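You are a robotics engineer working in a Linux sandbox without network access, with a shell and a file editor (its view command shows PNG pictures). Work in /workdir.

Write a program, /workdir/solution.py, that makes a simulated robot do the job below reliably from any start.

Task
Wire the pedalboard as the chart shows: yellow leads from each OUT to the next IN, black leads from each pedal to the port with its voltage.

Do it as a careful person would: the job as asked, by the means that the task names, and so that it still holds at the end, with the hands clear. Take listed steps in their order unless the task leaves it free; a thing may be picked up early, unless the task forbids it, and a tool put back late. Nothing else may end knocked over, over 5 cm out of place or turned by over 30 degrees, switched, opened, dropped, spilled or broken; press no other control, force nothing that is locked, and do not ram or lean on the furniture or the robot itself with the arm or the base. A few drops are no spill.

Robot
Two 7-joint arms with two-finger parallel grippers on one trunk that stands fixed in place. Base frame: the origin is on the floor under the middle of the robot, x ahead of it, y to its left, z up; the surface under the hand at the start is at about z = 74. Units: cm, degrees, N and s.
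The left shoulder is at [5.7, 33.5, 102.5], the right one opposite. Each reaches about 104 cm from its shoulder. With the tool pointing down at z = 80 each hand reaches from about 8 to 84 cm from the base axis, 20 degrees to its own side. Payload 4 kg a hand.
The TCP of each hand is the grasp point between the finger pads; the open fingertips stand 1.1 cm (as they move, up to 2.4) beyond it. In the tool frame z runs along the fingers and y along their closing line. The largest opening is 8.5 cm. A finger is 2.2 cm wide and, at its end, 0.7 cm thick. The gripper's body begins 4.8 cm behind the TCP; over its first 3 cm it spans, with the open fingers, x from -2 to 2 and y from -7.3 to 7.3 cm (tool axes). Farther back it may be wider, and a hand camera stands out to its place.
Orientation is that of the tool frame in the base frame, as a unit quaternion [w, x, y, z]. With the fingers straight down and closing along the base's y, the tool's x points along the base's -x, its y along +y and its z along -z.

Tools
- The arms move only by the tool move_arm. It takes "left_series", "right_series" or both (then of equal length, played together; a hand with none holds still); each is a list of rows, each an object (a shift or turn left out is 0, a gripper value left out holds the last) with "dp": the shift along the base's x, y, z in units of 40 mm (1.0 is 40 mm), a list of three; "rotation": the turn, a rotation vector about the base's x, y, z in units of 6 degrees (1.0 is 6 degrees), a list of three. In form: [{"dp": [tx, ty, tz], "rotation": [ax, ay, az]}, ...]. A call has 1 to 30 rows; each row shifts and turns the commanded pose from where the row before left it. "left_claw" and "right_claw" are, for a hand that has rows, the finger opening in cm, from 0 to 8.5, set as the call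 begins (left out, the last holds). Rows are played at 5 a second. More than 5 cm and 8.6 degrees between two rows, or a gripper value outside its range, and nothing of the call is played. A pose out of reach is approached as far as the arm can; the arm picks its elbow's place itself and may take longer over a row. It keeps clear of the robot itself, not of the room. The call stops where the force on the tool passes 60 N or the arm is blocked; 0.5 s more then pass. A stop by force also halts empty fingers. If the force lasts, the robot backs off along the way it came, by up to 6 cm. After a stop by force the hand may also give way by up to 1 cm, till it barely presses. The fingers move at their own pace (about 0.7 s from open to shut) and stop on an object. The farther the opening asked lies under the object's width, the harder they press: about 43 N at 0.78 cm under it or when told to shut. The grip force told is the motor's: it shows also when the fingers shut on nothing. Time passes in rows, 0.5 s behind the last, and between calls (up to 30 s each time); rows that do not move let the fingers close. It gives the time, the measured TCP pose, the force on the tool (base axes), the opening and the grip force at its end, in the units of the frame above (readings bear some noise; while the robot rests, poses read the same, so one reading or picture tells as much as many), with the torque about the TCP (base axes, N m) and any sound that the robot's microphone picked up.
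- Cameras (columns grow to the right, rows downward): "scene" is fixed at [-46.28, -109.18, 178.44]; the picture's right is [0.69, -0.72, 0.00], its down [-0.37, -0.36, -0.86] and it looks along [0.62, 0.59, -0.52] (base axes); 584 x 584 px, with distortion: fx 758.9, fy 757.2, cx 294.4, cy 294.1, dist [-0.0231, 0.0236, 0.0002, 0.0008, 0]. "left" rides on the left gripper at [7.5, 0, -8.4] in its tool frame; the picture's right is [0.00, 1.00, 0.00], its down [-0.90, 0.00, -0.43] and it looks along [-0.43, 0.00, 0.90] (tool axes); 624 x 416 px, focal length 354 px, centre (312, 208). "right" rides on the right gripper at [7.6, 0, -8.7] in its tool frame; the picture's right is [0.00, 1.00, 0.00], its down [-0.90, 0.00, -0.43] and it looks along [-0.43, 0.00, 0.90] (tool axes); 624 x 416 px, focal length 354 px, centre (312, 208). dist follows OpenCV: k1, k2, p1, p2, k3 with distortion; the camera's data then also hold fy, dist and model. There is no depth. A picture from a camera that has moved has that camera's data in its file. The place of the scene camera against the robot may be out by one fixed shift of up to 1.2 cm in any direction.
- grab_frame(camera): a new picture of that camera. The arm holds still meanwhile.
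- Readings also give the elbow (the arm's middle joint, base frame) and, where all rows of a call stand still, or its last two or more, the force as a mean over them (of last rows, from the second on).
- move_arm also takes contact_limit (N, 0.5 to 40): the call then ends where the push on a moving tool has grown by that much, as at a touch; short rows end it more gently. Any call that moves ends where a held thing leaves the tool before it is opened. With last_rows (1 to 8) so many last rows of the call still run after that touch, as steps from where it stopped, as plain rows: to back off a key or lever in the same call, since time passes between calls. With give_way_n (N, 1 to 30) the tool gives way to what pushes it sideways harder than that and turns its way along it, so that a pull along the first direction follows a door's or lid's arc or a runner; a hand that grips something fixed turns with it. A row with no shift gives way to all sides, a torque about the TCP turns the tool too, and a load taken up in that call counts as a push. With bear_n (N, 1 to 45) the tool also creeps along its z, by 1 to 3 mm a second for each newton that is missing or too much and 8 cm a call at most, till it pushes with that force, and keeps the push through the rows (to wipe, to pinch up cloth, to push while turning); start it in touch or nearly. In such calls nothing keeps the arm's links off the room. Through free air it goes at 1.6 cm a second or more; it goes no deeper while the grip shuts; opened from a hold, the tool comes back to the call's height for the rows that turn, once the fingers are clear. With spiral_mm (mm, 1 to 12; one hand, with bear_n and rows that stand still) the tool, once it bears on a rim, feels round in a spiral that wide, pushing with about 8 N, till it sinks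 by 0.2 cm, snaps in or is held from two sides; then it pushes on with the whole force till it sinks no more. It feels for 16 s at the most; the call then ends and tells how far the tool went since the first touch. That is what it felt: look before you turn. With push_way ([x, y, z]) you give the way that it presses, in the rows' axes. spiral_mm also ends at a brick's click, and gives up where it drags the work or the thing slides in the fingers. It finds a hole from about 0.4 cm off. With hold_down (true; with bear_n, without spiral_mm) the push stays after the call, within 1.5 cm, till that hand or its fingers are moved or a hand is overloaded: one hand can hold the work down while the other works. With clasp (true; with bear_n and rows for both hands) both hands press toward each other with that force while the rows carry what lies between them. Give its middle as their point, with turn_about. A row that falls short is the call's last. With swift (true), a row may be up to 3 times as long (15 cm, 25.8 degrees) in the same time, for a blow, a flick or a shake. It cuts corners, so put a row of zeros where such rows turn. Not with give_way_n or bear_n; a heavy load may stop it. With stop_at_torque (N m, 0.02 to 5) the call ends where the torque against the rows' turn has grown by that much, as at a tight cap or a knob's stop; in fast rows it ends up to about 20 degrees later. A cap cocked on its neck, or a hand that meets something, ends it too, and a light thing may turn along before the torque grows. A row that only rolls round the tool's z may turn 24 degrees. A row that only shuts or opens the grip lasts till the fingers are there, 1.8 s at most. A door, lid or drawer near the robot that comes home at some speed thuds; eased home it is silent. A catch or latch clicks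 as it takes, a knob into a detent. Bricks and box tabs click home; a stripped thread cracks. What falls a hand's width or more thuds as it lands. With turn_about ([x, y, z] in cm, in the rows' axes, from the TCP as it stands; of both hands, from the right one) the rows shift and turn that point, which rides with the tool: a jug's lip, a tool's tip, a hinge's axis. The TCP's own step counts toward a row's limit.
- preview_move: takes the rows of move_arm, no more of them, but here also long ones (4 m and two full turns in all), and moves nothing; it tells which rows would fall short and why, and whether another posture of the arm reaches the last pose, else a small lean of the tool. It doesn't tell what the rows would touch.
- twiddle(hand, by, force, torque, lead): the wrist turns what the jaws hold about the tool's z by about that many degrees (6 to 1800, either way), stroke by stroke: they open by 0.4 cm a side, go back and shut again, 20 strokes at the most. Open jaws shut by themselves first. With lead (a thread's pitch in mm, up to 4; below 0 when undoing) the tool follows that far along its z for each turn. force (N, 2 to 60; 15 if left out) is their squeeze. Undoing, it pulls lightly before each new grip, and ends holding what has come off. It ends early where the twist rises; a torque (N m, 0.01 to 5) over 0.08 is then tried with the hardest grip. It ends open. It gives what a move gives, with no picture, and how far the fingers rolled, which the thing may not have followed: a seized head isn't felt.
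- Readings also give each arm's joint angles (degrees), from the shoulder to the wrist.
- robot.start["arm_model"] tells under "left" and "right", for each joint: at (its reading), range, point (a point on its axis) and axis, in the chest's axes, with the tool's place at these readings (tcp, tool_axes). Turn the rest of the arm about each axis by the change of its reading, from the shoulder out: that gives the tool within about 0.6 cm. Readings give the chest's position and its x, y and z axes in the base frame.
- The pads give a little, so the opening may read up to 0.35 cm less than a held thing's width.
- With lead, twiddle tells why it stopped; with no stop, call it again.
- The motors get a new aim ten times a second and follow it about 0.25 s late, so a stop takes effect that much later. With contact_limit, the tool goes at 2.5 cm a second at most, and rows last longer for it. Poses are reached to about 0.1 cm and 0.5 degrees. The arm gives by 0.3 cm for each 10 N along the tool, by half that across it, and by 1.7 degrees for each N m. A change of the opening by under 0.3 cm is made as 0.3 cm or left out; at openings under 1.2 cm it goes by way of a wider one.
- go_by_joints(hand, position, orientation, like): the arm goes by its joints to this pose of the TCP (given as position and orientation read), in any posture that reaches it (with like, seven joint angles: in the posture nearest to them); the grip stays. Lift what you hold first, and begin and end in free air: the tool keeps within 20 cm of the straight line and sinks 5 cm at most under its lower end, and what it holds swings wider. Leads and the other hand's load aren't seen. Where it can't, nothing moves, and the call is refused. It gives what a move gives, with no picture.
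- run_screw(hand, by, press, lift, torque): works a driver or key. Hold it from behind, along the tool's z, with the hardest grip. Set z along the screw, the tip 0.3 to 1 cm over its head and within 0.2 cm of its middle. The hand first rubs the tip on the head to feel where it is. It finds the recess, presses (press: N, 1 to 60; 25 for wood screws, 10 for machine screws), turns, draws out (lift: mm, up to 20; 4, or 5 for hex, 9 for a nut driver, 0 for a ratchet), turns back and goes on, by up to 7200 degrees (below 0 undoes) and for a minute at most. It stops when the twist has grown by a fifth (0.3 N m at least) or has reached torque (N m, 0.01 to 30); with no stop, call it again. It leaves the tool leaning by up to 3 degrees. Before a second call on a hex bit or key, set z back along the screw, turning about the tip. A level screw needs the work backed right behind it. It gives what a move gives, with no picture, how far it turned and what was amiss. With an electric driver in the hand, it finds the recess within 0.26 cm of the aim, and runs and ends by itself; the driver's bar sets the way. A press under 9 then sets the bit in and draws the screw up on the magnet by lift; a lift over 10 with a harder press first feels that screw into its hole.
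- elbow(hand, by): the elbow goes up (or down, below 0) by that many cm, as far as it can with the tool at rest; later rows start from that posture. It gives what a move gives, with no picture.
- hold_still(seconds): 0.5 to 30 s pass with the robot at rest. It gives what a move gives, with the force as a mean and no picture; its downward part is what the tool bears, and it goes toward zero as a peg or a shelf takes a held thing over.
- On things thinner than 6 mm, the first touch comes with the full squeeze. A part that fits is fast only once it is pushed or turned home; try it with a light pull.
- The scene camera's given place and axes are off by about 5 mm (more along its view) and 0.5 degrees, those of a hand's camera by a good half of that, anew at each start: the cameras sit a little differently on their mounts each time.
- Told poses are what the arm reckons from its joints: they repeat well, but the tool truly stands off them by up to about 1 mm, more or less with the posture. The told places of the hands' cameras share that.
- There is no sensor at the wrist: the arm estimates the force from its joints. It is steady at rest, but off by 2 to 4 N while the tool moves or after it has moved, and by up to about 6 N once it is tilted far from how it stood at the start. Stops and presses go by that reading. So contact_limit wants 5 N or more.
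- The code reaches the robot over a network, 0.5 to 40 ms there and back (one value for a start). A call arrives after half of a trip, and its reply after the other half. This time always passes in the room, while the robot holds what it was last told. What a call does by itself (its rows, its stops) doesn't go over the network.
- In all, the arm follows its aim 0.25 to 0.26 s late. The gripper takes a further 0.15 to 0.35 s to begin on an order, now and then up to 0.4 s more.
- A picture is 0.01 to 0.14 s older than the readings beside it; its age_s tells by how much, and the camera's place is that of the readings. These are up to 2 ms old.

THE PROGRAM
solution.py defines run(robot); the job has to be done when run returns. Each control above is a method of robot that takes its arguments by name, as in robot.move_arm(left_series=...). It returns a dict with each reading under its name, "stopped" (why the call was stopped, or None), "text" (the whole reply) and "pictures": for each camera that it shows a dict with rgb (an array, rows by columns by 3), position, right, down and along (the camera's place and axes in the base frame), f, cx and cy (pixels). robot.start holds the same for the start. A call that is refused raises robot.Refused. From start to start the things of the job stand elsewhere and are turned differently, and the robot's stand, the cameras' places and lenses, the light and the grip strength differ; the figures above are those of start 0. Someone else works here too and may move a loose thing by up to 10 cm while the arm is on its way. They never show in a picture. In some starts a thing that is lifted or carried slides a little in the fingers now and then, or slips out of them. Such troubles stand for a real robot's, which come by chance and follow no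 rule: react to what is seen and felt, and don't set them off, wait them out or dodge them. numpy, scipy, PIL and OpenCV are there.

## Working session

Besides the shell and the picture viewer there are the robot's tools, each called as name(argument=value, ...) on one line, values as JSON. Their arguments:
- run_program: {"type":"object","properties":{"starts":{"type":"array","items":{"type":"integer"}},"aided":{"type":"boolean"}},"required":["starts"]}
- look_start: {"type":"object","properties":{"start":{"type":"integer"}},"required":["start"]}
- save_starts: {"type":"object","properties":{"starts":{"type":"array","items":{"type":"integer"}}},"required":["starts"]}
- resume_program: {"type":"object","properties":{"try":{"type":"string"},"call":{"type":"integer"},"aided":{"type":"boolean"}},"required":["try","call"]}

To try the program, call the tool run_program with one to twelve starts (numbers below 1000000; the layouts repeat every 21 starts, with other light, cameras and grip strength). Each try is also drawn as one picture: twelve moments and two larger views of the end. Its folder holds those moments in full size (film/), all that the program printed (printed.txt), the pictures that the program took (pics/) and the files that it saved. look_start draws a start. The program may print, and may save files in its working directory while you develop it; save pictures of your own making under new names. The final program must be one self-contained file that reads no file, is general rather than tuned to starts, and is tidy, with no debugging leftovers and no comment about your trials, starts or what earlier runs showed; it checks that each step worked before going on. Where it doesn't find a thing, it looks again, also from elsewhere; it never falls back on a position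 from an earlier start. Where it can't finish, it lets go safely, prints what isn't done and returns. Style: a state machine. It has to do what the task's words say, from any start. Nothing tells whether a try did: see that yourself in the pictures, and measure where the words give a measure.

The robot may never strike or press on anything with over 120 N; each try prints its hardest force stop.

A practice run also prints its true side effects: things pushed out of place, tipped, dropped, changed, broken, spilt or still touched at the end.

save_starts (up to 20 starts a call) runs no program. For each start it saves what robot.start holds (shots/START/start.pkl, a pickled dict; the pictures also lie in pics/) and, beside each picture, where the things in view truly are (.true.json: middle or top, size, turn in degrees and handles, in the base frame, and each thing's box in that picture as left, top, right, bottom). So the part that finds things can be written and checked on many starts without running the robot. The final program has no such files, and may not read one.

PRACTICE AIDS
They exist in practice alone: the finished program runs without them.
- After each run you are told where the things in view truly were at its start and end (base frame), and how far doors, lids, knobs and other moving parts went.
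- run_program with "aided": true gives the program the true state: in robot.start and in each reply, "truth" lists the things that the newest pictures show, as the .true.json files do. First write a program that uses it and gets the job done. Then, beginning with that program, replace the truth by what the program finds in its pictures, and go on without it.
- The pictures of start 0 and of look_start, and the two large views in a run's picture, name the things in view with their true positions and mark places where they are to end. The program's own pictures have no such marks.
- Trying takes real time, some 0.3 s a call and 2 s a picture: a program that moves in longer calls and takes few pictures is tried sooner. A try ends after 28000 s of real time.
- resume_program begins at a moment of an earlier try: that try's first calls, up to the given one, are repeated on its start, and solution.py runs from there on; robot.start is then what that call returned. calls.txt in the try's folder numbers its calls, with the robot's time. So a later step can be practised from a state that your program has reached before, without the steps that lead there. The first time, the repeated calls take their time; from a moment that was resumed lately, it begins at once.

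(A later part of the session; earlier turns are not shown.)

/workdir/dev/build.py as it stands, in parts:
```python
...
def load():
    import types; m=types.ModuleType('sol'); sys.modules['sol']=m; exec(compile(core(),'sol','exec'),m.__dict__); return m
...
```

run_program(starts=[1,4,6,9,11,14,15,17], aided=true)

```text
start 1: the program ran to its end; ended at 38 s after 27 calls; force stops 0; side effects: none; picture: runs/008_start1/film.png
truly, at the start (base frame, cm): patch lead middle [68.3, 5.5, 74.4]; patch plug middle [69.2, 22.9, 74.7], turned -3.0 degrees; patch plug middle [66.9, -11.7, 74.7], turned -8.0 degrees; patch lead middle [64.5, 16.8, 74.8]; patch plug middle [67.3, 33.8, 74.7], turned -15.0 degrees; patch plug middle [64.9, -0.6, 74.7], turned 7.0 degrees; patch lead middle [59.4, 15.2, 74.4]; patch plug middle [57.1, 32.4, 74.7], turned 8.0 degrees; patch plug middle [61.7, -2.0, 74.7], turned 8.0 degrees; power lead middle [60.8, -38.5, 74.3]; power plug middle [65.4, -20.5, 74.5], turned -15.0 degrees; power plug middle [54.8, -56.1, 74.5], turned -21.0 degrees; power lead middle [58.7, -29.2, 74.5]; power plug middle [56.5, -10.9, 74.5], turned 3.0 degrees; power plug middle [61.7, -47.5, 74.6], turned 6.0 degrees; power lead middle [57.3, -29.8, 74.3]
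truly, at the end (base frame, cm): patch lead middle [68.3, 5.5, 74.4]; patch plug middle [69.2, 22.9, 74.7], turned -3.0 degrees; patch plug middle [66.9, -11.7, 74.7], turned -8.0 degrees; patch lead middle [64.5, 16.8, 74.8]; patch plug middle [67.3, 33.8, 74.7], turned -15.0 degrees; patch plug middle [64.9, -0.6, 74.7], turned 7.0 degrees; patch lead middle [59.4, 15.2, 74.4]; patch plug middle [57.1, 32.4, 74.7], turned 8.0 degrees; patch plug middle [61.7, -2.0, 74.7], turned 8.0 degrees; power lead middle [60.8, -38.5, 74.3]; power plug middle [65.4, -20.5, 74.5], turned -15.0 degrees; power plug middle [54.8, -56.1, 74.5], turned -21.0 degrees; power lead middle [58.7, -29.2, 74.5]; power plug middle [56.5, -10.9, 74.5], turned 3.0 degrees; power plug middle [61.7, -47.5, 74.6], turned 6.0 degrees; power lead middle [57.3, -29.8, 74.3]
0.3 25. -0. ] op8.52 F[-2 -1 0] q[ -25 33 -58 108 -121 -44 -64]   ["left joints allow a turn about the tool's z of: [210.0, -140.0]", "right joints allow a turn about the tool's z of: [150.0, -250.0]"]
True
   #10 pic 4 left cal
   #11 pic 5 right cal
   #12 t=30.4 move l[-12.24 21.5 18.69] [-10.4 25. 0.6] op8.52 F[-1 -1 0] q[-156 -26 -174 103 -176 -27 -12] r[-11.5 -13.87 18.2 ] [-13.8 25.3 0.1] op8.52 F[-3 -1 0] q[ -11 36 -49 101 -118 -49 -81]   ['left hand out of reach, approached as far as the arm can: row 2 (row 2: joint 3, 5 at its end (1 is at the shoulder); short by 1.0 cm and 4.0 degrees)', "left joints allow a turn about the tool's z of: [190.0, -160.0]", "right joints allow a turn about the tool's z of: [140.0, -260.0]"]
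False
   #13 pic 6 left cal
   #14 pic 7 right cal
   #15 t=31.7 move l[-9.93 20.01 13.3 ] [-0. 35.2 0. ] op8.52 F[ 0 1 -1] q[-137 -35 -155 109 -175 -6 -31] r[ -9.93 -16.03 13.41] [ 0. 34.6 -0.1] op8.52 F[-2 0 -1] q[ -8 35 -33 115 -86 -26 -99]   ["left joints allow a turn about the tool's z of: [270.0, -140.0]", "right joints allow a turn about the tool's z of: [70.0, -270.0]"]
True
   #16 pic 8 left cal
   #17 pic 9 right cal
   #18 t=34.0 move l[-7.39 14.91 15.54] [35.1 25.1 -0.1] op8.52 F[1 0 0] q[-133 -46 -153 74 -176 -52 -67] r[ -7.32 -21.19 15.49] [34.7 25.3 0.2] op8.52 F[-1 2 -1] q[ -42 58 -75 96 -117 -49 -12]   ["left joints allow a turn about the tool's z of: [250.0, -100.0]", "right joints allow a turn about the tool's z of: [200.0, -190.0]"]
True
   #19 pic 10 left cal
   #20 pic 11 right cal
   #21 t=35.4 move l[-5.79 17.86 18.74] [14.8 11.3 1.2] op8.52 F[ 1 -2 1] q[-155 -43 -174 66 -176 -63 -37] r[ -5.44 -17.72 19.19] [11.9 8.3 0. ] op8.52 F[0 0 0] q[ -20 54 -65 71 -128 -75 -28]   ['left hand out of reach, approached as far as the arm can: row 4 (row 4: joint 3, 5 at its end (1 is at the shoulder); short by 0.7 cm and 4.0 degrees)', "left joints allow a turn about the tool's z of: [210.0, -130.0]", "right joints allow a turn about the tool's z of: [170.0, -210.0]"]
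False
   #22 pic 12 left cal
   #23 pic 13 right cal
   #24 t=37.8 move l[-25.11 15.94 41.04] [0.2 9.2 1.6] op8.52 F[ 0 -2 -1] q[-143 -16 -174 70 -176 -88 -31] r[-25.01 -29.94 40.99] [-0.2 8.1 -0. ] op8.52 F[ 0 1 -1] q[ -62 26 -89 80 -151 -91 -22]   ["left joints allow a turn about the tool's z of: [0.0, 0.0]", "right joints allow a turn about the tool's z of: [170.0, -220.0]"]
True
   #25 pic 14 left post
   #26 pic 15 right post
   #27 pic 16 scene post

start 4: the program ran to its end; ended at 41 s after 27 calls; force stops 0; side effects: none; picture: runs/008_start4/film.png
truly, at the start (base frame, cm): patch lead middle [54.0, 14.7, 74.4]; patch plug middle [53.8, 32.1, 74.7], turned 1.0 degrees; patch plug middle [54.3, -2.6, 74.7], turned 1.0 degrees; patch lead middle [59.6, 16.3, 74.4]; patch plug middle [59.8, 33.7, 74.7], turned -1.0 degrees; patch plug middle [59.3, -1.0, 74.7], turned -1.0 degrees; patch lead middle [65.9, 16.7, 74.4]; patch plug middle [68.1, 33.9, 74.7], turned -7.0 degrees; patch plug middle [63.7, -0.5, 74.7], turned -7.0 degrees; power lead middle [55.6, -30.6, 74.3]; power plug middle [54.9, -12.0, 74.6], turned 2.0 degrees; power plug middle [56.2, -49.1, 74.6], turned 2.0 degrees; power lead middle [63.4, -38.1, 74.4]; power plug middle [67.8, -20.1, 74.5], turned -6.0 degrees; power plug middle [58.4, -56.0, 74.5], turned -13.0 degrees; power lead middle [63.6, -33.6, 74.3]
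truly, at the end (base frame, cm): patch lead middle [54.0, 14.7, 74.4]; patch plug middle [53.8, 32.1, 74.7], turned 1.0 degrees; patch plug middle [54.3, -2.6, 74.7], turned 1.0 degrees; patch lead middle [59.6, 16.3, 74.4]; patch plug middle [59.8, 33.7, 74.7], turned -1.0 degrees; patch plug middle [59.3, -1.0, 74.7], turned -1.0 degrees; patch lead middle [65.9, 16.7, 74.4]; patch plug middle [68.1, 33.9, 74.7], turned -7.0 degrees; patch plug middle [63.7, -0.5, 74.7], turned -7.0 degrees; power lead middle [55.6, -30.6, 74.3]; power plug middle [54.9, -12.0, 74.6], turned 2.0 degrees; power plug middle [56.2, -49.1, 74.6], turned 2.0 degrees; power lead middle [63.4, -38.1, 74.4]; power plug middle [67.8, -20.1, 74.5], turned -6.0 degrees; power plug middle [58.4, -56.0, 74.5], turned -13.0 degrees; power lead middle [63.6, -33.6, 74.3]
 [ 0.2 25.2 -0. ] op8.53 F[-1 -2 0] q[ -26 33 -60 108 -120 -45 -66]   ["left joints allow a turn about the tool's z of: [210.0, -140.0]", "right joints allow a turn about the tool's z of: [150.0, -250.0]"]
True
   #10 pic 4 left cal
   #11 pic 5 right cal
   #12 t=32.5 move l[-12.26 21.49 18.67] [-10.3 25.2 0.4] op8.53 F[-1 -1 0] q[-157 -26 -174 103 -176 -26 -11] r[-11.55 -13.92 18.32] [-14. 25.1 0.2] op8.53 F[-2 0 0] q[ -12 36 -51 101 -118 -51 -82]   ['left hand out of reach, approached as far as the arm can: row 2 (row 2: joint 3, 5 at its end (1 is at the shoulder); short by 1.0 cm and 4.0 degrees)', "left joints allow a turn about the tool's z of: [190.0, -160.0]", "right joints allow a turn about the tool's z of: [130.0, -260.0]"]
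False
   #13 pic 6 left cal
   #14 pic 7 right cal
   #15 t=34.5 move l[-9.96 19.98 13.26] [ 0. 35. 0.1] op8.53 F[1 0 2] q[-138 -35 -155 109 -175 -6 -31] r[ -9.94 -16.02 13.29] [-0.4 35. -0.3] op8.53 F[-2 -2 -1] q[ -9 36 -35 116 -84 -28 -102]   ["left joints allow a turn about the tool's z of: [260.0, -140.0]", "right joints allow a turn about the tool's z of: [70.0, -280.0]"]
True
   #16 pic 8 left cal
   #17 pic 9 right cal
   #18 t=36.8 move l[-7.28 14.9 15.59] [35. 24.9 -0.1] op8.53 F[-1 0 2] q[-134 -46 -153 74 -176 -52 -66] r[ -7.33 -21.12 15.58] [35.3 25. 0.2] op8.53 F[-1 -1 0] q[ -42 58 -76 96 -116 -50 -12]   ["left joints allow a turn about the tool's z of: [250.0, -100.0]", "right joints allow a turn about the tool's z of: [200.0, -190.0]"]
True
   #19 pic 10 left cal
   #20 pic 11 right cal
   #21 t=38.4 move l[-5.79 17.86 18.71] [14.6 11.2 1. ] op8.53 F[1 0 0] q[-155 -43 -174 66 -176 -63 -37] r[ -5.44 -17.68 19.11] [11.6 8.2 -0. ] op8.53 F[-1 -1 0] q[ -21 54 -65 72 -128 -75 -29]   ['left hand out of reach, approached as far as the arm can: row 4 (row 4: joint 3, 5 at its end (1 is at the shoulder); short by 0.7 cm and 4.0 degrees)', "left joints allow a turn about the tool's z of: [210.0, -130.0]", "right joints allow a turn about the tool's z of: [170.0, -210.0]"]
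False
   #22 pic 12 left cal
   #23 pic 13 right cal
   #24 t=40.8 move l[-25.05 15.92 40.98] [0.4 9. 1.2] op8.53 F[ 1 -1 0] q[-143 -16 -173 70 -176 -88 -30] r[-25.05 -29.94 41.12] [ 0.3 8. -0. ] op8.53 F[ 0 -1 0] q[ -63 26 -90 80 -151 -92 -22]   ["left joints allow a turn about the tool's z of: [0.0, 0.0]", "right joints allow a turn about the tool's z of: [170.0, -220.0]"]
True
   #25 pic 14 left post
   #26 pic 15 right post
   #27 pic 16 scene post

start 6: the program ran to its end; ended at 41 s after 22 calls; force stops 0; side effects: none; picture: runs/008_start6/film.png
truly, at the start (base frame, cm): patch lead middle [26.6, 51.4, 74.4]; patch plug middle [14.7, 64.0, 74.7], turned 43.0 degrees; patch plug middle [38.5, 38.8, 74.7], turned 43.0 degrees; patch lead middle [33.6, 50.6, 74.4]; patch plug middle [21.5, 63.0, 74.7], turned 44.0 degrees; patch plug middle [45.8, 38.2, 74.7], turned 44.0 degrees; patch lead middle [37.0, 59.1, 74.4]; patch plug middle [24.4, 71.1, 74.7], turned 46.0 degrees; patch plug middle [49.5, 47.1, 74.7], turned 46.0 degrees; power lead middle [73.2, 17.9, 74.3]; power plug middle [60.3, 31.3, 74.6], turned 44.0 degrees; power plug middle [86.0, 4.5, 74.6], turned 44.0 degrees; power lead middle [57.9, 18.5, 74.3]; power plug middle [46.4, 33.1, 74.6], turned 39.0 degrees; power plug middle [69.9, 4.3, 74.6], turned 44.0 degrees; power lead middle [60.5, 16.6, 74.4]
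truly, at the end (base frame, cm): patch lead middle [26.6, 51.4, 74.4]; patch plug middle [14.7, 64.0, 74.7], turned 43.0 degrees; patch plug middle [38.5, 38.8, 74.7], turned 43.0 degrees; patch lead middle [33.6, 50.6, 74.4]; patch plug middle [21.5, 63.0, 74.7], turned 44.0 degrees; patch plug middle [45.8, 38.2, 74.7], turned 44.0 degrees; patch lead middle [37.0, 59.1, 74.4]; patch plug middle [24.4, 71.1, 74.7], turned 46.0 degrees; patch plug middle [49.5, 47.1, 74.7], turned 46.0 degrees; power lead middle [73.2, 17.9, 74.3]; power plug middle [60.3, 31.3, 74.6], turned 44.0 degrees; power plug middle [86.0, 4.5, 74.6], turned 44.0 degrees; power lead middle [57.9, 18.5, 74.3]; power plug middle [46.4, 33.1, 74.6], turned 39.0 degrees; power plug middle [69.9, 4.3, 74.6], turned 44.0 degrees; power lead middle [60.5, 16.6, 74.4]
 41.99 -23.89 38.03] [ 0.1 21.7 -0.2] op8.51 F[ 1 -1 -2] q[ -80 16 -117 102 -152 -69 -42]   ["left joints allow a turn about the tool's z of: [260.0, -150.0]", "right joints allow a turn about the tool's z of: [150.0, -260.0]"]
   #4 pic 0 left overview
   #5 pic 1 right overview
Frame(origin=array([64.15708745, 37.61412008,  0.        ]), yaw=np.float64(46.76126183996876))
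   #6 t=29.9 move l[-16.74 19.21 41.02] [-12.7 47.8 -0.2] op8.51 F[ 2 -1 0] q[-111 24 -152 122 -120 -75 -90] r[-16.81 -13.25 41.06] [11.9 47.9 0.2] op8.51 F[ 1 -2 -1] q[ 5 48 -74 62 -129 -50 -6]   ["left joints allow a turn about the tool's z of: [280.0, -100.0]", "right joints allow a turn about the tool's z of: [190.0, -190.0]"]
True
   #7 pic 2 left chart
   #8 pic 3 right chart
   #9 t=32.5 move l[-14.27 20.04 20.02] [ 0. 25.1 0.2] op8.51 F[ 3 -1 1] q[-129 -8 -123 130 -158 -28 -60] r[-14.25 -16.09 19.86] [ 0. 25.2 0.3] op8.51 F[-1 -1 0] q[ 21 63 -58 46 -125 -64 -13]   ["left joints allow a turn about the tool's z of: [250.0, -130.0]", "right joints allow a turn about the tool's z of: [180.0, -190.0]"]
True
   #10 pic 4 left cal
   #11 pic 5 right cal
   #12 t=34.3 move l[-10.75 22.6 17.8 ] [-17.7 25. 0.6] op8.51 F[ 0 -1 0] q[-176 -6 -154 135 -175 -15 -12]   ['left hand out of reach, approached as far as the arm can: row 3 (row 3: joint 1, 5 at its end (1 is at the shoulder); short by 0.9 cm and 3.0 degrees)', "left joints allow a turn about the tool's z of: [190.0, -160.0]"]
False
   #13 pic 6 left cal
   #14 t=35.5 move r[-10.01 -15.96 13.34] [ 0.4 34.8 -0.2] op8.51 F[ 0 1 -1] q[ 20 68 -54 54 -118 -44 -21]   ["right joints allow a turn about the tool's z of: [180.0, -200.0]"]
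True
   #15 pic 7 right cal
   #16 t=37.7 move l[-7.37 14.82 15.56] [35. 25.2 0. ] op8.51 F[ 2 -1 -1] q[-149 -32 -139 109 -173 -41 -82]   ["left joints allow a turn about the tool's z of: [280.0, -90.0]"]
True
   #17 pic 8 left cal
   #18 t=39.1 move l[-6.15 17.35 18.22] [18. 13.9 0.4] op8.51 F[ 2 -1 -1] q[-175 -21 -159 109 -175 -43 -54]   ['left hand out of reach, approached as far as the arm can: row 4 (row 4: joint 1, 5 at its end (1 is at the shoulder); short by 1.2 cm and 7.0 degrees)', "left joints allow a turn about the tool's z of: [230.0, -120.0]"]
False
   #19 pic 9 left cal
   #20 t=41.1 move l[-24.99 15.94 40.92] [-0. 7.8 -0.2] op8.51 F[ 3 0 -1] q[-136 6 -148 93 -170 -88 -59]   ["left joints allow a turn about the tool's z of: [240.0, -120.0]"]
True
   #21 pic 10 left post
   #22 pic 11 scene post

start 9: the program ran to its end; ended at 38 s after 27 calls; force stops 0; side effects: none; picture: runs/008_start9/film.png
truly, at the start (base frame, cm): patch lead middle [55.2, 28.3, 74.4]; patch plug middle [54.6, 45.6, 74.7], turned 2.0 degrees; patch plug middle [55.7, 11.0, 74.7], turned 2.0 degrees; patch lead middle [59.1, 22.9, 74.4]; patch plug middle [59.1, 40.3, 74.7], turned 0.0 degrees; patch plug middle [59.1, 5.5, 74.7], turned 0.0 degrees; patch lead middle [65.6, 22.3, 74.4]; patch plug middle [68.3, 39.4, 74.7], turned -9.0 degrees; patch plug middle [62.9, 5.2, 74.7], turned -9.0 degrees; power lead middle [64.0, -30.9, 74.4]; power plug middle [68.1, -12.8, 74.5], turned -11.0 degrees; power plug middle [60.3, -49.2, 74.5], turned -11.0 degrees; power lead middle [56.9, -15.4, 74.3]; power plug middle [53.8, 2.8, 74.6], turned 10.0 degrees; power plug middle [60.1, -33.8, 74.6], turned 10.0 degrees; power lead middle [64.4,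 -23.4, 74.3]
truly, at the end (base frame, cm): patch lead middle [55.2, 28.3, 74.4]; patch plug middle [54.6, 45.6, 74.7], turned 2.0 degrees; patch plug middle [55.7, 11.0, 74.7], turned 2.0 degrees; patch lead middle [59.1, 22.9, 74.4]; patch plug middle [59.1, 40.3, 74.7], turned 0.0 degrees; patch plug middle [59.1, 5.5, 74.7], turned 0.0 degrees; patch lead middle [65.6, 22.3, 74.4]; patch plug middle [68.3, 39.4, 74.7], turned -9.0 degrees; patch plug middle [62.9, 5.2, 74.7], turned -9.0 degrees; power lead middle [64.0, -30.9, 74.4]; power plug middle [68.1, -12.8, 74.5], turned -11.0 degrees; power plug middle [60.3, -49.2, 74.5], turned -11.0 degrees; power lead middle [56.9, -15.4, 74.3]; power plug middle [53.8, 2.8, 74.6], turned 10.0 degrees; power plug middle [60.1, -33.8, 74.6], turned 10.0 degrees; power lead middle [64.4, -23.4, 74.3]
ut the tool's z of: [150.0, -210.0]"]
True
   #10 pic 4 left cal
   #11 pic 5 right cal
   #12 t=31.2 move l[-7.28 25.27 15.62] [-35.1 24.9 -0.2] op8.51 F[-2 -1 0] q[ -40 59 -77 95 -114 -52 -16] r[ -7.44 -10.94 15.55] [-34.8 24.7 0.1] op8.51 F[-3 2 -1] q[-135 -45 -153 77 -176 -50 -64]   ["left joints allow a turn about the tool's z of: [190.0, -200.0]", "right joints allow a turn about the tool's z of: [110.0, -250.0]"]
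True
   #13 pic 6 left cal
   #14 pic 7 right cal
   #15 t=33.3 move l[-9.91 20. 13.39] [ 0.2 34.9 -0.2] op8.51 F[-2 1 0] q[ -17 42 -52 114 -83 -41 -100] r[ -9.86 -15.95 13.36] [ 0.3 35. -0.1] op8.51 F[-3 1 0] q[-143 -34 -159 111 -159 -5 -43]   ["left joints allow a turn about the tool's z of: [270.0, -80.0]", "right joints allow a turn about the tool's z of: [140.0, -270.0]"]
True
   #16 pic 8 left cal
   #17 pic 9 right cal
   #18 t=35.1 move l[-8.88 17.92 14.19] [14. 31.2 -0.1] op8.51 F[-1 0 2] q[ -8 44 -51 103 -98 -52 -100] r[ -9.05 -17.63 14.07] [11. 32. -0.2] op8.51 F[-1 1 -2] q[-162 -31 -176 110 -174 -8 -10]   ['right hand out of reach, approached as far as the arm can: row 2 (row 2: joint 3, 5 at its end (1 is at the shoulder); short by 0.5 cm and 3.0 degrees)', "left joints allow a turn about the tool's z of: [270.0, -80.0]", "right joints allow a turn about the tool's z of: [160.0, -190.0]"]
False
   #19 pic 10 left cal
   #20 pic 11 right cal
   #21 t=36.4 move l[-6.29 19.14 18.3 ] [ 5.3 12.1 0.1] op8.51 F[ 0 -2 1] q[ -17 57 -72 77 -116 -76 -58] r[ -6.94 -16.62 17.54] [ 5. 16.7 -2.5] op8.51 F[-2 1 0] q[-159 -36 -175 84 -176 -45 -14]   ['right hand out of reach, approached as far as the arm can: row 3 (row 3: joint 3, 5 at its end (1 is at the shoulder); short by 0.9 cm and 5.0 degrees)', "left joints allow a turn about the tool's z of: [240.0, -150.0]", "right joints allow a turn about the tool's z of: [160.0, -190.0]"]
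False
   #22 pic 12 left cal
   #23 pic 13 right cal
   #24 t=38.2 move l[-22.32 16.48 37.7 ] [1.2 9.1 0.1] op8.51 F[ 2 -1 -1] q[ -24 36 -89 78 -136 -94 -58] r[-18.35 -24.9 32.17] [ 1.1 11.8 -3.3] op8.51 F[-2 1 -2] q[-165 -15 -175 88 -176 -66 -11]   ['right hand out of reach, approached as far as the arm can: row 6 (row 6: joint 3, 5 at its end (1 is at the shoulder); short by 4.1 cm and 3.0 degrees)', "left joints allow a turn about the tool's z of: [250.0, -140.0]", "right joints allow a turn about the tool's z of: [160.0, -180.0]"]
False
   #25 pic 14 left post
   #26 pic 15 right post
   #27 pic 16 scene post

start 11: the program ran to its end; ended at 39 s after 27 calls; force stops 0; side effects: none; picture: runs/008_start11/film.png
truly, at the start (base frame, cm): patch lead middle [67.2, 19.5, 74.4]; patch plug middle [67.2, 36.9, 74.7], turned 1.0 degrees; patch plug middle [66.9, 2.1, 74.7], turned 0.0 degrees; patch lead middle [58.4, 26.5, 74.4]; patch plug middle [58.9, 43.8, 74.7], turned -2.0 degrees; patch plug middle [58.0, 9.2, 74.7], turned -2.0 degrees; patch lead middle [65.1, 29.1, 74.4]; patch plug middle [64.5, 46.4, 74.7], turned 2.0 degrees; patch plug middle [65.9, 11.7, 74.7], turned 4.0 degrees; power lead middle [54.5, -22.7, 74.3]; power plug middle [53.1, -4.2, 74.6], turned 4.0 degrees; power plug middle [55.9, -41.2, 74.6], turned 4.0 degrees; power lead middle [63.3, -11.5, 74.3]; power plug middle [61.4, 7.0, 74.6], turned 7.0 degrees; power plug middle [65.5, -29.9, 74.6], turned 8.0 degrees; power lead middle [67.7, -26.2, 74.3]
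truly, at the end (base frame, cm): patch lead middle [67.2, 19.5, 74.4]; patch plug middle [67.2, 36.9, 74.7], turned 1.0 degrees; patch plug middle [66.9, 2.1, 74.7], turned 0.0 degrees; patch lead middle [58.4, 26.5, 74.4]; patch plug middle [58.9, 43.8, 74.7], turned -2.0 degrees; patch plug middle [58.0, 9.2, 74.7], turned -2.0 degrees; patch lead middle [65.1, 29.1, 74.4]; patch plug middle [64.5, 46.4, 74.7], turned 2.0 degrees; patch plug middle [65.9, 11.7, 74.7], turned 4.0 degrees; power lead middle [54.5, -22.7, 74.3]; power plug middle [53.1, -4.2, 74.6], turned 4.0 degrees; power plug middle [55.9, -41.2, 74.6], turned 4.0 degrees; power lead middle [63.3, -11.5, 74.3]; power plug middle [61.4, 7.0, 74.6], turned 7.0 degrees; power plug middle [65.5, -29.9, 74.6], turned 8.0 degrees; power lead middle [67.7, -26.2, 74.3]
n about the tool's z of: [140.0, -210.0]"]
True
   #10 pic 4 left cal
   #11 pic 5 right cal
   #12 t=30.9 move l[-7.28 25.22 15.48] [-35.1 25.3 -0.2] op8.51 F[-1 0 2] q[ -42 60 -78 95 -114 -52 -13] r[ -7.3 -11. 15.59] [-35.1 24.9 -0.2] op8.51 F[-1 0 2] q[-134 -47 -153 73 -176 -52 -66]   ["left joints allow a turn about the tool's z of: [190.0, -200.0]", "right joints allow a turn about the tool's z of: [100.0, -250.0]"]
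True
   #13 pic 6 left cal
   #14 pic 7 right cal
   #15 t=33.4 move l[-9.97 19.92 13.46] [ 0.5 35.2 0.4] op8.51 F[-1 1 1] q[-20 43 -53 115 -82 -41 -99] r[ -9.98 -15.95 13.31] [ 0.4 35.3 0. ] op8.51 F[0 0 0] q[-140 -35 -159 109 -158 -6 -47]   ["left joints allow a turn about the tool's z of: [270.0, -80.0]", "right joints allow a turn about the tool's z of: [140.0, -260.0]"]
True
   #16 pic 8 left cal
   #17 pic 9 right cal
   #18 t=35.2 move l[-8.35 16.97 14.67] [21.3 28.5 0.2] op8.51 F[-2 0 0] q[ -8 46 -51 97 -105 -58 -98] r[ -9.04 -17.79 14.2 ] [13.4 31.2 -1.6] op8.51 F[-1 -1 1] q[-160 -32 -176 107 -172 -11 -11]   ['right hand out of reach, approached as far as the arm can: row 3 (row 3: joint 3, 5 at its end (1 is at the shoulder); short by 1.5 cm and 8.0 degrees)', "left joints allow a turn about the tool's z of: [270.0, -80.0]", "right joints allow a turn about the tool's z of: [160.0, -180.0]"]
False
   #19 pic 10 left cal
   #20 pic 11 right cal
   #21 t=36.6 move l[-6.05 18.74 18.52] [ 8.3 11.8 -0.4] op8.51 F[-2 0 -1] q[ -18 57 -71 76 -117 -76 -59] r[ -6.95 -16.82 17.48] [ 6.3 16.2 -2.9] op8.51 F[-1 -1 0] q[-158 -37 -175 81 -176 -47 -15]   ['right hand out of reach, approached as far as the arm can: row 3 (row 3: joint 3, 5 at its end (1 is at the shoulder); short by 0.9 cm and 5.0 degrees)', "left joints allow a turn about the tool's z of: [240.0, -150.0]", "right joints allow a turn about the tool's z of: [160.0, -190.0]"]
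False
   #22 pic 12 left cal
   #23 pic 13 right cal
   #24 t=38.6 move l[-22.37 16.34 37.72] [1.4 8.6 0.1] op8.51 F[0 0 0] q[ -27 36 -89 78 -137 -94 -55] r[-18.96 -25.35 32.97] [ 1.4 11.6 -3.4] op8.51 F[0 0 1] q[-162 -15 -175 86 -176 -68 -12]   ['right hand out of reach, approached as far as the arm can: row 6 (row 6: joint 3, 5 at its end (1 is at the shoulder); short by 3.0 cm and 3.0 degrees)', "left joints allow a turn about the tool's z of: [240.0, -140.0]", "right joints allow a turn about the tool's z of: [160.0, -180.0]"]
False
   #25 pic 14 left post
   #26 pic 15 right post
   #27 pic 16 scene post

start 14: the program ran to its end; ended at 44 s after 27 calls; force stops 0; side effects: none; picture: runs/008_start14/film.png
truly, at the start (base frame, cm): patch lead middle [60.6, 27.6, 74.4]; patch plug middle [55.5, 44.1, 74.7], turned 16.0 degrees; patch plug middle [66.8, 11.4, 74.7], turned 22.0 degrees; patch lead middle [59.0, 17.3, 74.4]; patch plug middle [61.2, 34.4, 74.7], turned -9.0 degrees; patch plug middle [58.0, -0.1, 74.7], turned -1.0 degrees; patch lead middle [64.9, 18.7, 74.4]; patch plug middle [65.8, 36.0, 74.7], turned -3.0 degrees; patch plug middle [64.0, 1.3, 74.7], turned -3.0 degrees; power lead middle [55.4, -22.4, 74.3]; power plug middle [54.9, -3.8, 74.6], turned 2.0 degrees; power plug middle [55.9, -41.0, 74.6], turned 2.0 degrees; power lead middle [64.9, -34.3, 74.3]; power plug middle [67.5, -15.9, 74.6], turned -8.0 degrees; power plug middle [62.2, -52.7, 74.6], turned -8.0 degrees; power lead middle [63.6, -26.4, 74.3]
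truly, at the end (base frame, cm): patch lead middle [60.6, 27.6, 74.4]; patch plug middle [55.5, 44.1, 74.7], turned 16.0 degrees; patch plug middle [66.8, 11.4, 74.7], turned 22.0 degrees; patch lead middle [59.0, 17.3, 74.4]; patch plug middle [61.2, 34.4, 74.7], turned -9.0 degrees; patch plug middle [58.0, -0.1, 74.7], turned -1.0 degrees; patch lead middle [64.9, 18.7, 74.4]; patch plug middle [65.8, 36.0, 74.7], turned -3.0 degrees; patch plug middle [64.0, 1.3, 74.7], turned -3.0 degrees; power lead middle [55.4, -22.4, 74.3]; power plug middle [54.9, -3.8, 74.6], turned 2.0 degrees; power plug middle [55.9, -41.0, 74.6], turned 2.0 degrees; power lead middle [64.9, -34.3, 74.3]; power plug middle [67.5, -15.9, 74.6], turned -8.0 degrees; power plug middle [62.2, -52.7, 74.6], turned -8.0 degrees; power lead middle [63.6, -26.4, 74.3]
 -31 -40]   ["left joints allow a turn about the tool's z of: [240.0, -150.0]", "right joints allow a turn about the tool's z of: [160.0, -250.0]"]
True
   #7 pic 2 left chart
   #8 pic 3 right chart
   #9 t=32.1 move l[-14.39 20.06 20.18] [-0.1 25. -0.3] op8.53 F[0 2 0] q[ -16 34 -57 104 -120 -48 -70] r[-14.32 -15.96 20. ] [ 0.3 24.8 -0. ] op8.53 F[0 0 1] q[ -15 33 -54 105 -122 -45 -68]   ["left joints allow a turn about the tool's z of: [250.0, -150.0]", "right joints allow a turn about the tool's z of: [150.0, -250.0]"]
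True
   #10 pic 4 left cal
   #11 pic 5 right cal
   #12 t=34.5 move l[-7.31 25.07 15.48] [-35.2 25.2 0.2] op8.53 F[1 1 3] q[ -35 57 -74 95 -114 -50 -19] r[ -7.31 -10.89 15.52] [-35.3 25.1 0.3] op8.53 F[ 0 -1 -1] q[ 10 47 -37 80 -123 -64 -100]   ["left joints allow a turn about the tool's z of: [200.0, -200.0]", "right joints allow a turn about the tool's z of: [110.0, -280.0]"]
True
   #13 pic 6 left cal
   #14 pic 7 right cal
   #15 t=37.5 move l[-9.89 20.02 13.26] [-0. 34.7 0.1] op8.53 F[-1 1 2] q[ 5 35 -24 111 -93 -25 -99] r[ -9.94 -16.02 13.3 ] [ 0.1 34.9 -0.1] op8.53 F[0 0 1] q[ -4 38 -36 112 -89 -32 -101]   ["left joints allow a turn about the tool's z of: [270.0, -140.0]", "right joints allow a turn about the tool's z of: [70.0, -270.0]"]
True
   #16 pic 8 left cal
   #17 pic 9 right cal
   #18 t=39.6 move l[-7.38 14.97 15.47] [35.1 25.2 0.2] op8.53 F[1 2 0] q[ 15 46 -29 79 -128 -62 -97] r[ -7.29 -21.05 15.58] [34.9 25.3 -0. ] op8.53 F[0 1 1] q[ -36 57 -74 95 -114 -50 -19]   ["left joints allow a turn about the tool's z of: [280.0, -110.0]", "right joints allow a turn about the tool's z of: [200.0, -200.0]"]
True
   #19 pic 10 left cal
   #20 pic 11 right cal
   #21 t=41.5 move l[-4.54 20.04 21.09] [-0.2 -0.1 -0.6] op8.53 F[2 1 0] q[ -4 58 -55 48 -137 -90 -34] r[ -4.62 -16.04 20.96] [ 0.1 -0.3 0.2] op8.53 F[0 0 2] q[ -5 59 -61 49 -131 -92 -36]   ["left joints allow a turn about the tool's z of: [210.0, -150.0]", "right joints allow a turn about the tool's z of: [150.0, -220.0]"]
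True
   #22 pic 12 left cal
   #23 pic 13 right cal
   #24 t=43.7 move l[-25.05 15.97 40.94] [0.5 8.1 0.4] op8.53 F[2 0 1] q[ -12 24 -66 72 -152 -93 -49] r[-25.04 -29.97 41.07] [ 0.2 8.3 -0.2] op8.53 F[-1 -1 2] q[ -55 25 -88 80 -150 -91 -29]   ["left joints allow a turn about the tool's z of: [250.0, -140.0]", "right joints allow a turn about the tool's z of: [170.0, -230.0]"]
True
   #25 pic 14 left post
   #26 pic 15 right post
   #27 pic 16 scene post

start 15: the program ran to its end; ended at 39 s after 26 calls; force stops 0; side effects: none; picture: runs/008_start15/film.png
truly, at the start (base frame, cm): patch lead middle [68.5, 12.3, 74.4]; patch plug middle [66.9, 29.5, 74.7], turned 4.0 degrees; patch plug middle [70.0, -5.0, 74.7], turned 3.0 degrees; patch lead middle [57.0, 6.0, 74.4]; patch plug middle [54.3, 23.1, 74.7], turned 9.0 degrees; patch plug middle [59.7, -11.2, 74.7], turned 9.0 degrees; patch lead middle [66.3, 1.5, 74.4]; patch plug middle [69.1, 18.6, 74.7], turned -12.0 degrees; patch plug middle [64.3, -15.8, 74.7], turned -5.0 degrees; power lead middle [57.8, -50.4, 74.3]; power plug middle [56.8, -31.8, 74.6], turned 3.0 degrees; power plug middle [58.7, -68.9, 74.6], turned 3.0 degrees; power lead middle [58.6, -39.9, 74.3]; power plug middle [57.2, -21.4, 74.6], turned 4.0 degrees; power plug middle [60.0, -58.4, 74.6], turned 4.0 degrees; power lead middle [66.1, -33.5, 74.3]
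truly, at the end (base frame, cm): patch lead middle [68.5, 12.3, 74.4]; patch plug middle [66.9, 29.5, 74.7], turned 4.0 degrees; patch plug middle [70.0, -5.0, 74.7], turned 3.0 degrees; patch lead middle [57.0, 6.0, 74.4]; patch plug middle [54.3, 23.1, 74.7], turned 9.0 degrees; patch plug middle [59.7, -11.2, 74.7], turned 9.0 degrees; patch lead middle [66.3, 1.5, 74.4]; patch plug middle [69.1, 18.6, 74.7], turned -12.0 degrees; patch plug middle [64.3, -15.8, 74.7], turned -5.0 degrees; power lead middle [57.8, -50.4, 74.3]; power plug middle [56.8, -31.8, 74.6], turned 3.0 degrees; power plug middle [58.7, -68.9, 74.6], turned 3.0 degrees; power lead middle [58.6, -39.9, 74.3]; power plug middle [57.2, -21.4, 74.6], turned 4.0 degrees; power plug middle [60.0, -58.4, 74.6], turned 4.0 degrees; power lead middle [66.1, -33.5, 74.3]
-129 -39 -34]   ["left joints allow a turn about the tool's z of: [220.0, -150.0]", "right joints allow a turn about the tool's z of: [180.0, -230.0]"]
True
   #7 pic 2 left chart
   #8 pic 3 right chart
   #9 t=29.7 move l[-14.35 19.96 20.04] [ 0.1 25.1 0. ] op8.52 F[ 1 1 -2] q[-130 -32 -158 91 -176 -38 -36] r[-14.29 -16.02 20. ] [-0.2 25.4 -0.2] op8.52 F[-4 -1 1] q[ -43 34 -63 110 -122 -40 -51]   ["left joints allow a turn about the tool's z of: [220.0, -130.0]", "right joints allow a turn about the tool's z of: [170.0, -240.0]"]
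True
   #10 pic 4 left cal
   #11 pic 5 right cal
   #12 t=30.8 move l[-10.88 22.46 17.74] [-17.4 25.1 0.6] op8.52 F[ 0 0 -1] q[-150 -32 -175 94 -176 -30 -12] r[-10.08 -12.88 17.3 ] [-21.1 25. 0. ] op8.52 F[-2 -2 2] q[ -21 38 -49 101 -117 -49 -80]   ['left hand out of reach, approached as far as the arm can: row 3 (row 3: joint 3, 5 at its end (1 is at the shoulder); short by 1.1 cm and 4.0 degrees)', "left joints allow a turn about the tool's z of: [190.0, -160.0]", "right joints allow a turn about the tool's z of: [140.0, -260.0]"]
False
   #13 pic 6 left cal
   #14 pic 7 right cal
   #15 t=32.3 move l[-9.99 19.92 13.37] [ 0.3 34.7 0. ] op8.52 F[ 0 2 -1] q[-126 -41 -151 97 -175 -17 -41] r[ -9.92 -15.97 13.37] [ 0.4 34.9 -0.1] op8.52 F[-4 -3 2] q[-28 37 -41 117 -81 -22 -91]   ["left joints allow a turn about the tool's z of: [250.0, -130.0]", "right joints allow a turn about the tool's z of: [90.0, -360.0]"]
True
   #16 pic 8 left cal
   #17 pic 9 right cal
   #18 t=34.6 move l[-7.29 14.93 15.55] [35. 25.1 0.3] op8.52 F[ 1 2 -3] q[-130 -55 -156 55 -176 -65 -73] r[ -7.4 -21.11 15.55] [34.9 24.9 0.2] op8.52 F[-2 1 3] q[ -52 63 -80 91 -118 -56 1]   ["left joints allow a turn about the tool's z of: [250.0, -100.0]", "right joints allow a turn about the tool's z of: [210.0, -180.0]"]
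True
   #19 pic 10 left cal
   #20 pic 11 right cal
   #21 t=36.4 move r[ -4.42 -16.13 21.05] [-0.1 -0. -0.3] op8.52 F[-3 -1 2] q[ -21 58 -64 54 -130 -91 -26]   ["right joints allow a turn about the tool's z of: [160.0, -210.0]"]
True
   #22 pic 12 right cal
   #23 t=38.6 move l[-25.1 15.96 40.98] [0.3 9.3 0.6] op8.52 F[-1 2 -1] q[-136 -25 -175 56 -176 -93 -40] r[-25.1 -29.96 40.94] [-0. 8.3 0.1] op8.52 F[-3 -1 0] q[ -71 32 -91 76 -145 -94 -12]   ["left joints allow a turn about the tool's z of: [0.0, 0.0]", "right joints allow a turn about the tool's z of: [190.0, -210.0]"]
True
   #24 pic 13 left post
   #25 pic 14 right post
   #26 pic 15 scene post

start 17: the program ran to its end; ended at 37 s after 27 calls; force stops 0; side effects: none; picture: runs/008_start17/film.png
truly, at the start (base frame, cm): patch lead middle [53.9, 12.9, 74.4]; patch plug middle [55.3, 30.2, 74.7], turned -4.0 degrees; patch plug middle [52.5, -4.4, 74.7], turned -4.0 degrees; patch lead middle [69.3, 16.3, 74.4]; patch plug middle [71.1, 33.5, 74.7], turned -6.0 degrees; patch plug middle [67.5, -1.0, 74.7], turned -6.0 degrees; patch lead middle [62.1, 12.8, 74.4]; patch plug middle [63.3, 30.1, 74.7], turned -4.0 degrees; patch plug middle [60.9, -4.5, 74.7], turned -4.0 degrees; power lead middle [55.0, -25.0, 74.3]; power plug middle [57.4, -6.5, 74.6], turned -7.0 degrees; power plug middle [52.6, -43.4, 74.6], turned -7.0 degrees; power lead middle [59.2, -34.4, 74.3]; power plug middle [59.0, -15.9, 74.6], turned 1.0 degrees; power plug middle [59.4, -53.0, 74.6], turned 1.0 degrees; power lead middle [67.4, -29.3, 74.3]
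truly, at the end (base frame, cm): patch lead middle [53.9, 12.9, 74.4]; patch plug middle [55.3, 30.2, 74.7], turned -4.0 degrees; patch plug middle [52.5, -4.4, 74.7], turned -4.0 degrees; patch lead middle [69.3, 16.3, 74.4]; patch plug middle [71.1, 33.5, 74.7], turned -6.0 degrees; patch plug middle [67.5, -1.0, 74.7], turned -6.0 degrees; patch lead middle [62.1, 12.8, 74.4]; patch plug middle [63.3, 30.1, 74.7], turned -4.0 degrees; patch plug middle [60.9, -4.5, 74.7], turned -4.0 degrees; power lead middle [55.0, -25.0, 74.3]; power plug middle [57.4, -6.5, 74.6], turned -7.0 degrees; power plug middle [52.6, -43.4, 74.6], turned -7.0 degrees; power lead middle [59.2, -34.4, 74.3]; power plug middle [59.0, -15.9, 74.6], turned 1.0 degrees; power plug middle [59.4, -53.0, 74.6], turned 1.0 degrees; power lead middle [67.4, -29.3, 74.3]
a turn about the tool's z of: [150.0, -250.0]"]
True
   #10 pic 4 left cal
   #11 pic 5 right cal
   #12 t=30.3 move l[-12.29 21.44 18.7 ] [-10.3 25.3 1. ] op8.52 F[-1 -1 0] q[-158 -26 -174 104 -176 -26 -10] r[-11.6 -13.99 18.22] [-14. 25.1 0.3] op8.52 F[1 1 0] q[ -10 37 -49 100 -118 -51 -83]   ['left hand out of reach, approached as far as the arm can: row 2 (row 2: joint 3, 5 at its end (1 is at the shoulder); short by 1.1 cm and 4.0 degrees)', "left joints allow a turn about the tool's z of: [180.0, -160.0]", "right joints allow a turn about the tool's z of: [130.0, -260.0]"]
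False
   #13 pic 6 left cal
   #14 pic 7 right cal
   #15 t=31.6 move l[-9.98 20.01 13.33] [ 0.2 35.3 -0.2] op8.52 F[-1 -1 0] q[-140 -35 -156 110 -176 -5 -29] r[ -9.85 -15.9 13.33] [-0. 34.8 0.1] op8.52 F[2 1 2] q[ -9 36 -36 114 -86 -29 -100]   ["left joints allow a turn about the tool's z of: [270.0, -140.0]", "right joints allow a turn about the tool's z of: [70.0, -270.0]"]
True
   #16 pic 8 left cal
   #17 pic 9 right cal
   #18 t=33.7 move l[-7.24 14.89 15.63] [34.9 24.8 0.3] op8.52 F[-1 1 0] q[-136 -46 -156 74 -173 -52 -67] r[ -7.33 -21.14 15.6 ] [34.9 25.2 -0.2] op8.52 F[ 1 3 -1] q[ -41 58 -75 96 -115 -50 -15]   ["left joints allow a turn about the tool's z of: [250.0, -110.0]", "right joints allow a turn about the tool's z of: [200.0, -190.0]"]
True
   #19 pic 10 left cal
   #20 pic 11 right cal
   #21 t=35.1 move l[-5.81 17.78 18.67] [14.9 11.3 0.9] op8.52 F[0 0 1] q[-156 -43 -174 66 -176 -62 -36] r[ -5.44 -17.8 19.19] [11.5 8.1 -0. ] op8.52 F[0 0 0] q[ -19 55 -66 70 -127 -76 -30]   ['left hand out of reach, approached as far as the arm can: row 4 (row 4: joint 3, 5 at its end (1 is at the shoulder); short by 0.7 cm and 5.0 degrees)', "left joints allow a turn about the tool's z of: [210.0, -130.0]", "right joints allow a turn about the tool's z of: [170.0, -210.0]"]
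False
   #22 pic 12 left cal
   #23 pic 13 right cal
   #24 t=37.2 move l[-24.37 15.97 40.24] [0.6 9.1 1.3] op8.52 F[-1 0 -1] q[-145 -16 -174 71 -176 -86 -29] r[-22.62 -28.41 38.34] [ 1.8 8.3 -0.1] op8.52 F[2 0 1] q[ -54 29 -86 82 -147 -88 -26]   ['left hand out of reach, approached as far as the arm can: row 7 (row 7: joint 3, 5 at its end (1 is at the shoulder); short by 1.0 cm and 2.0 degrees)', "left joints allow a turn about the tool's z of: [200.0, -140.0]", "right joints allow a turn about the tool's z of: [170.0, -230.0]"]
False
   #25 pic 14 left post
   #26 pic 15 right post
   #27 pic 16 scene post
```

```bash
ls /workdir/runs
```

```text
003_start0
004_start0
005_start0
006_start0
007_start0
008_start1
008_start11
008_start14
008_start15
008_start17
008_start4
008_start6
008_start9
```

```bash
cd /workdir && for s in 1 4 6 9 11 14 15 17; do python3 - <<E
import pickle
d=pickle.load(open('shots/$s/start.pkl','rb')); print($s,d['left_joint angles'],d['right_joint angles'])
E
head -2 runs/008_start$s/printed.txt | cut -c1-230; done
```

```text
1 [-14.4, 25.1, -43.7, 80.6, 17.3, 81.1, 150.8] [-36.0, 32.9, -76.7, 83.6, 31.9, 88.2, 140.6]
   #1 t=10.4 go_b l[44.01 36.01 32.02] [0. 0.1 0. ] op8.52 F[2 0 0] q[ -57 30 -82 91 -150 -85 -27]   
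   #2 t=24.3 go_b r[ 43.98 -36.01 32.01] [-0.1 -0.1 -0.1] op8.52 F[1 1 1] q[ -57 30 -82 91 -150 -86 -27]   
4 [-9.4, 23.2, -32.0, 87.7, 12.7, 72.7, 155.7] [-7.6, 18.2, -45.1, 81.7, 12.8, 85.4, 142.9]
   #1 t=12.3 go_b l[43.95 36.01 31.98] [-0.1 0.2 0.1] op8.53 F[-1 0 -1] q[ -57 30 -83 92 -150 -85 -27]   
   #2 t=25.8 go_b r[ 44. -35.98 31.96] [0.1 0.2 0.2] op8.53 F[ 0 -1 1] q[ -57 30 -82 91 -150 -85 -27]   
6 [23.7, 20.0, 64.0, 83.3, -17.9, 87.7, -140.4] [48.7, 24.8, 0.4, 82.5, -0.2, 72.7, 131.7]
   #1 t=12.5 go_b l[43.98 36. 32.01] [-0.1 0.1 0.1] op8.51 F[ 2 0 -2] q[ -57 30 -82 91 -150 -85 -27]   
   #2 t=24.5 go_b r[ 43.97 -36.03 31.99] [0. 0.3 0.1] op8.51 F[1 0 0] q[ -57 30 -82 91 -150 -85 -27]   
9 [-35.6, 31.6, -69.8, 90.9, 30.1, 78.7, 142.5] [-6.1, 19.4, -43.4, 86.9, 13.5, 79.1, 141.8]
   #1 t=11.9 go_b l[44.01 35.95 32.03] [-0.3 0.2 0.1] op8.51 F[-1 -1 -1] q[ -57 30 -82 91 -150 -85 -27]   
   #2 t=24.9 go_b r[ 44.01 -36.04 32. ] [-0. -0.1 0.1] op8.51 F[-2 1 -2] q[ -57 30 -83 91 -150 -86 -27]   
11 [35.9, 28.6, 62.0, 81.6, -25.2, 84.6, -154.5] [-11.4, 29.8, -48.4, 76.9, 22.0, 82.8, 144.2]
   #1 t=9.6 go_b l[44.01 36.04 32.04] [ 0.1 0.2 -0.2] op8.51 F[ 0 0 -1] q[ -57 30 -82 91 -150 -85 -27]   
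   #2 t=24.3 go_b r[ 43.97 -36.01 31.98] [-0.1 0.2 0. ] op8.51 F[0 0 0] q[ -57 30 -83 91 -150 -85 -27]   
14 [3.5, 13.1, -24.4, 86.4, 5.4, 81.7, 151.9] [-14.7, 31.7, -49.9, 85.7, 24.7, 74.0, 142.3]
   #1 t=14.6 go_b l[43.97 35.97 32.02] [0.1 0.2 0.2] op8.53 F[1 0 0] q[ -57 29 -82 91 -151 -85 -27]   
   #2 t=26.2 go_b r[ 44.01 -35.96 31.99] [0. 0.2 0.2] op8.53 F[-1 0 2] q[ -57 30 -82 91 -151 -85 -26]   
15 [-1.4, 32.9, -41.6, 73.5, 21.4, 81.2, 141.4] [28.4, 26.1, 51.7, 91.0, -21.1, 73.2, -153.4]
   #1 t=13.5 go_b l[44.03 36. 32.02] [-0.1 -0.3 -0. ] op8.52 F[-1 2 1] q[ -56 30 -82 91 -150 -86 -27]   
   #2 t=24.7 go_b r[ 43.97 -36.02 32. ] [0.1 0. 0.1] op8.52 F[-1 0 1] q[ -57 30 -82 91 -150 -85 -27]   
17 [-10.4, 19.8, -49.5, 84.5, 15.0, 82.6, 140.7] [-35.4, 36.7, -78.6, 87.4, 36.1, 85.3, 136.1]
   #1 t=11.9 go_b l[43.98 35.99 32.04] [ 0.2 0.1 -0.2] op8.52 F[0 0 0] q[ -57 30 -82 91 -151 -85 -27]   
   #2 t=24.3 go_b r[ 43.98 -36.02 32. ] [0.2 0.1 0.1] op8.52 F[0 0 1] q[ -57 30 -82 91 -150 -85 -27]   
```

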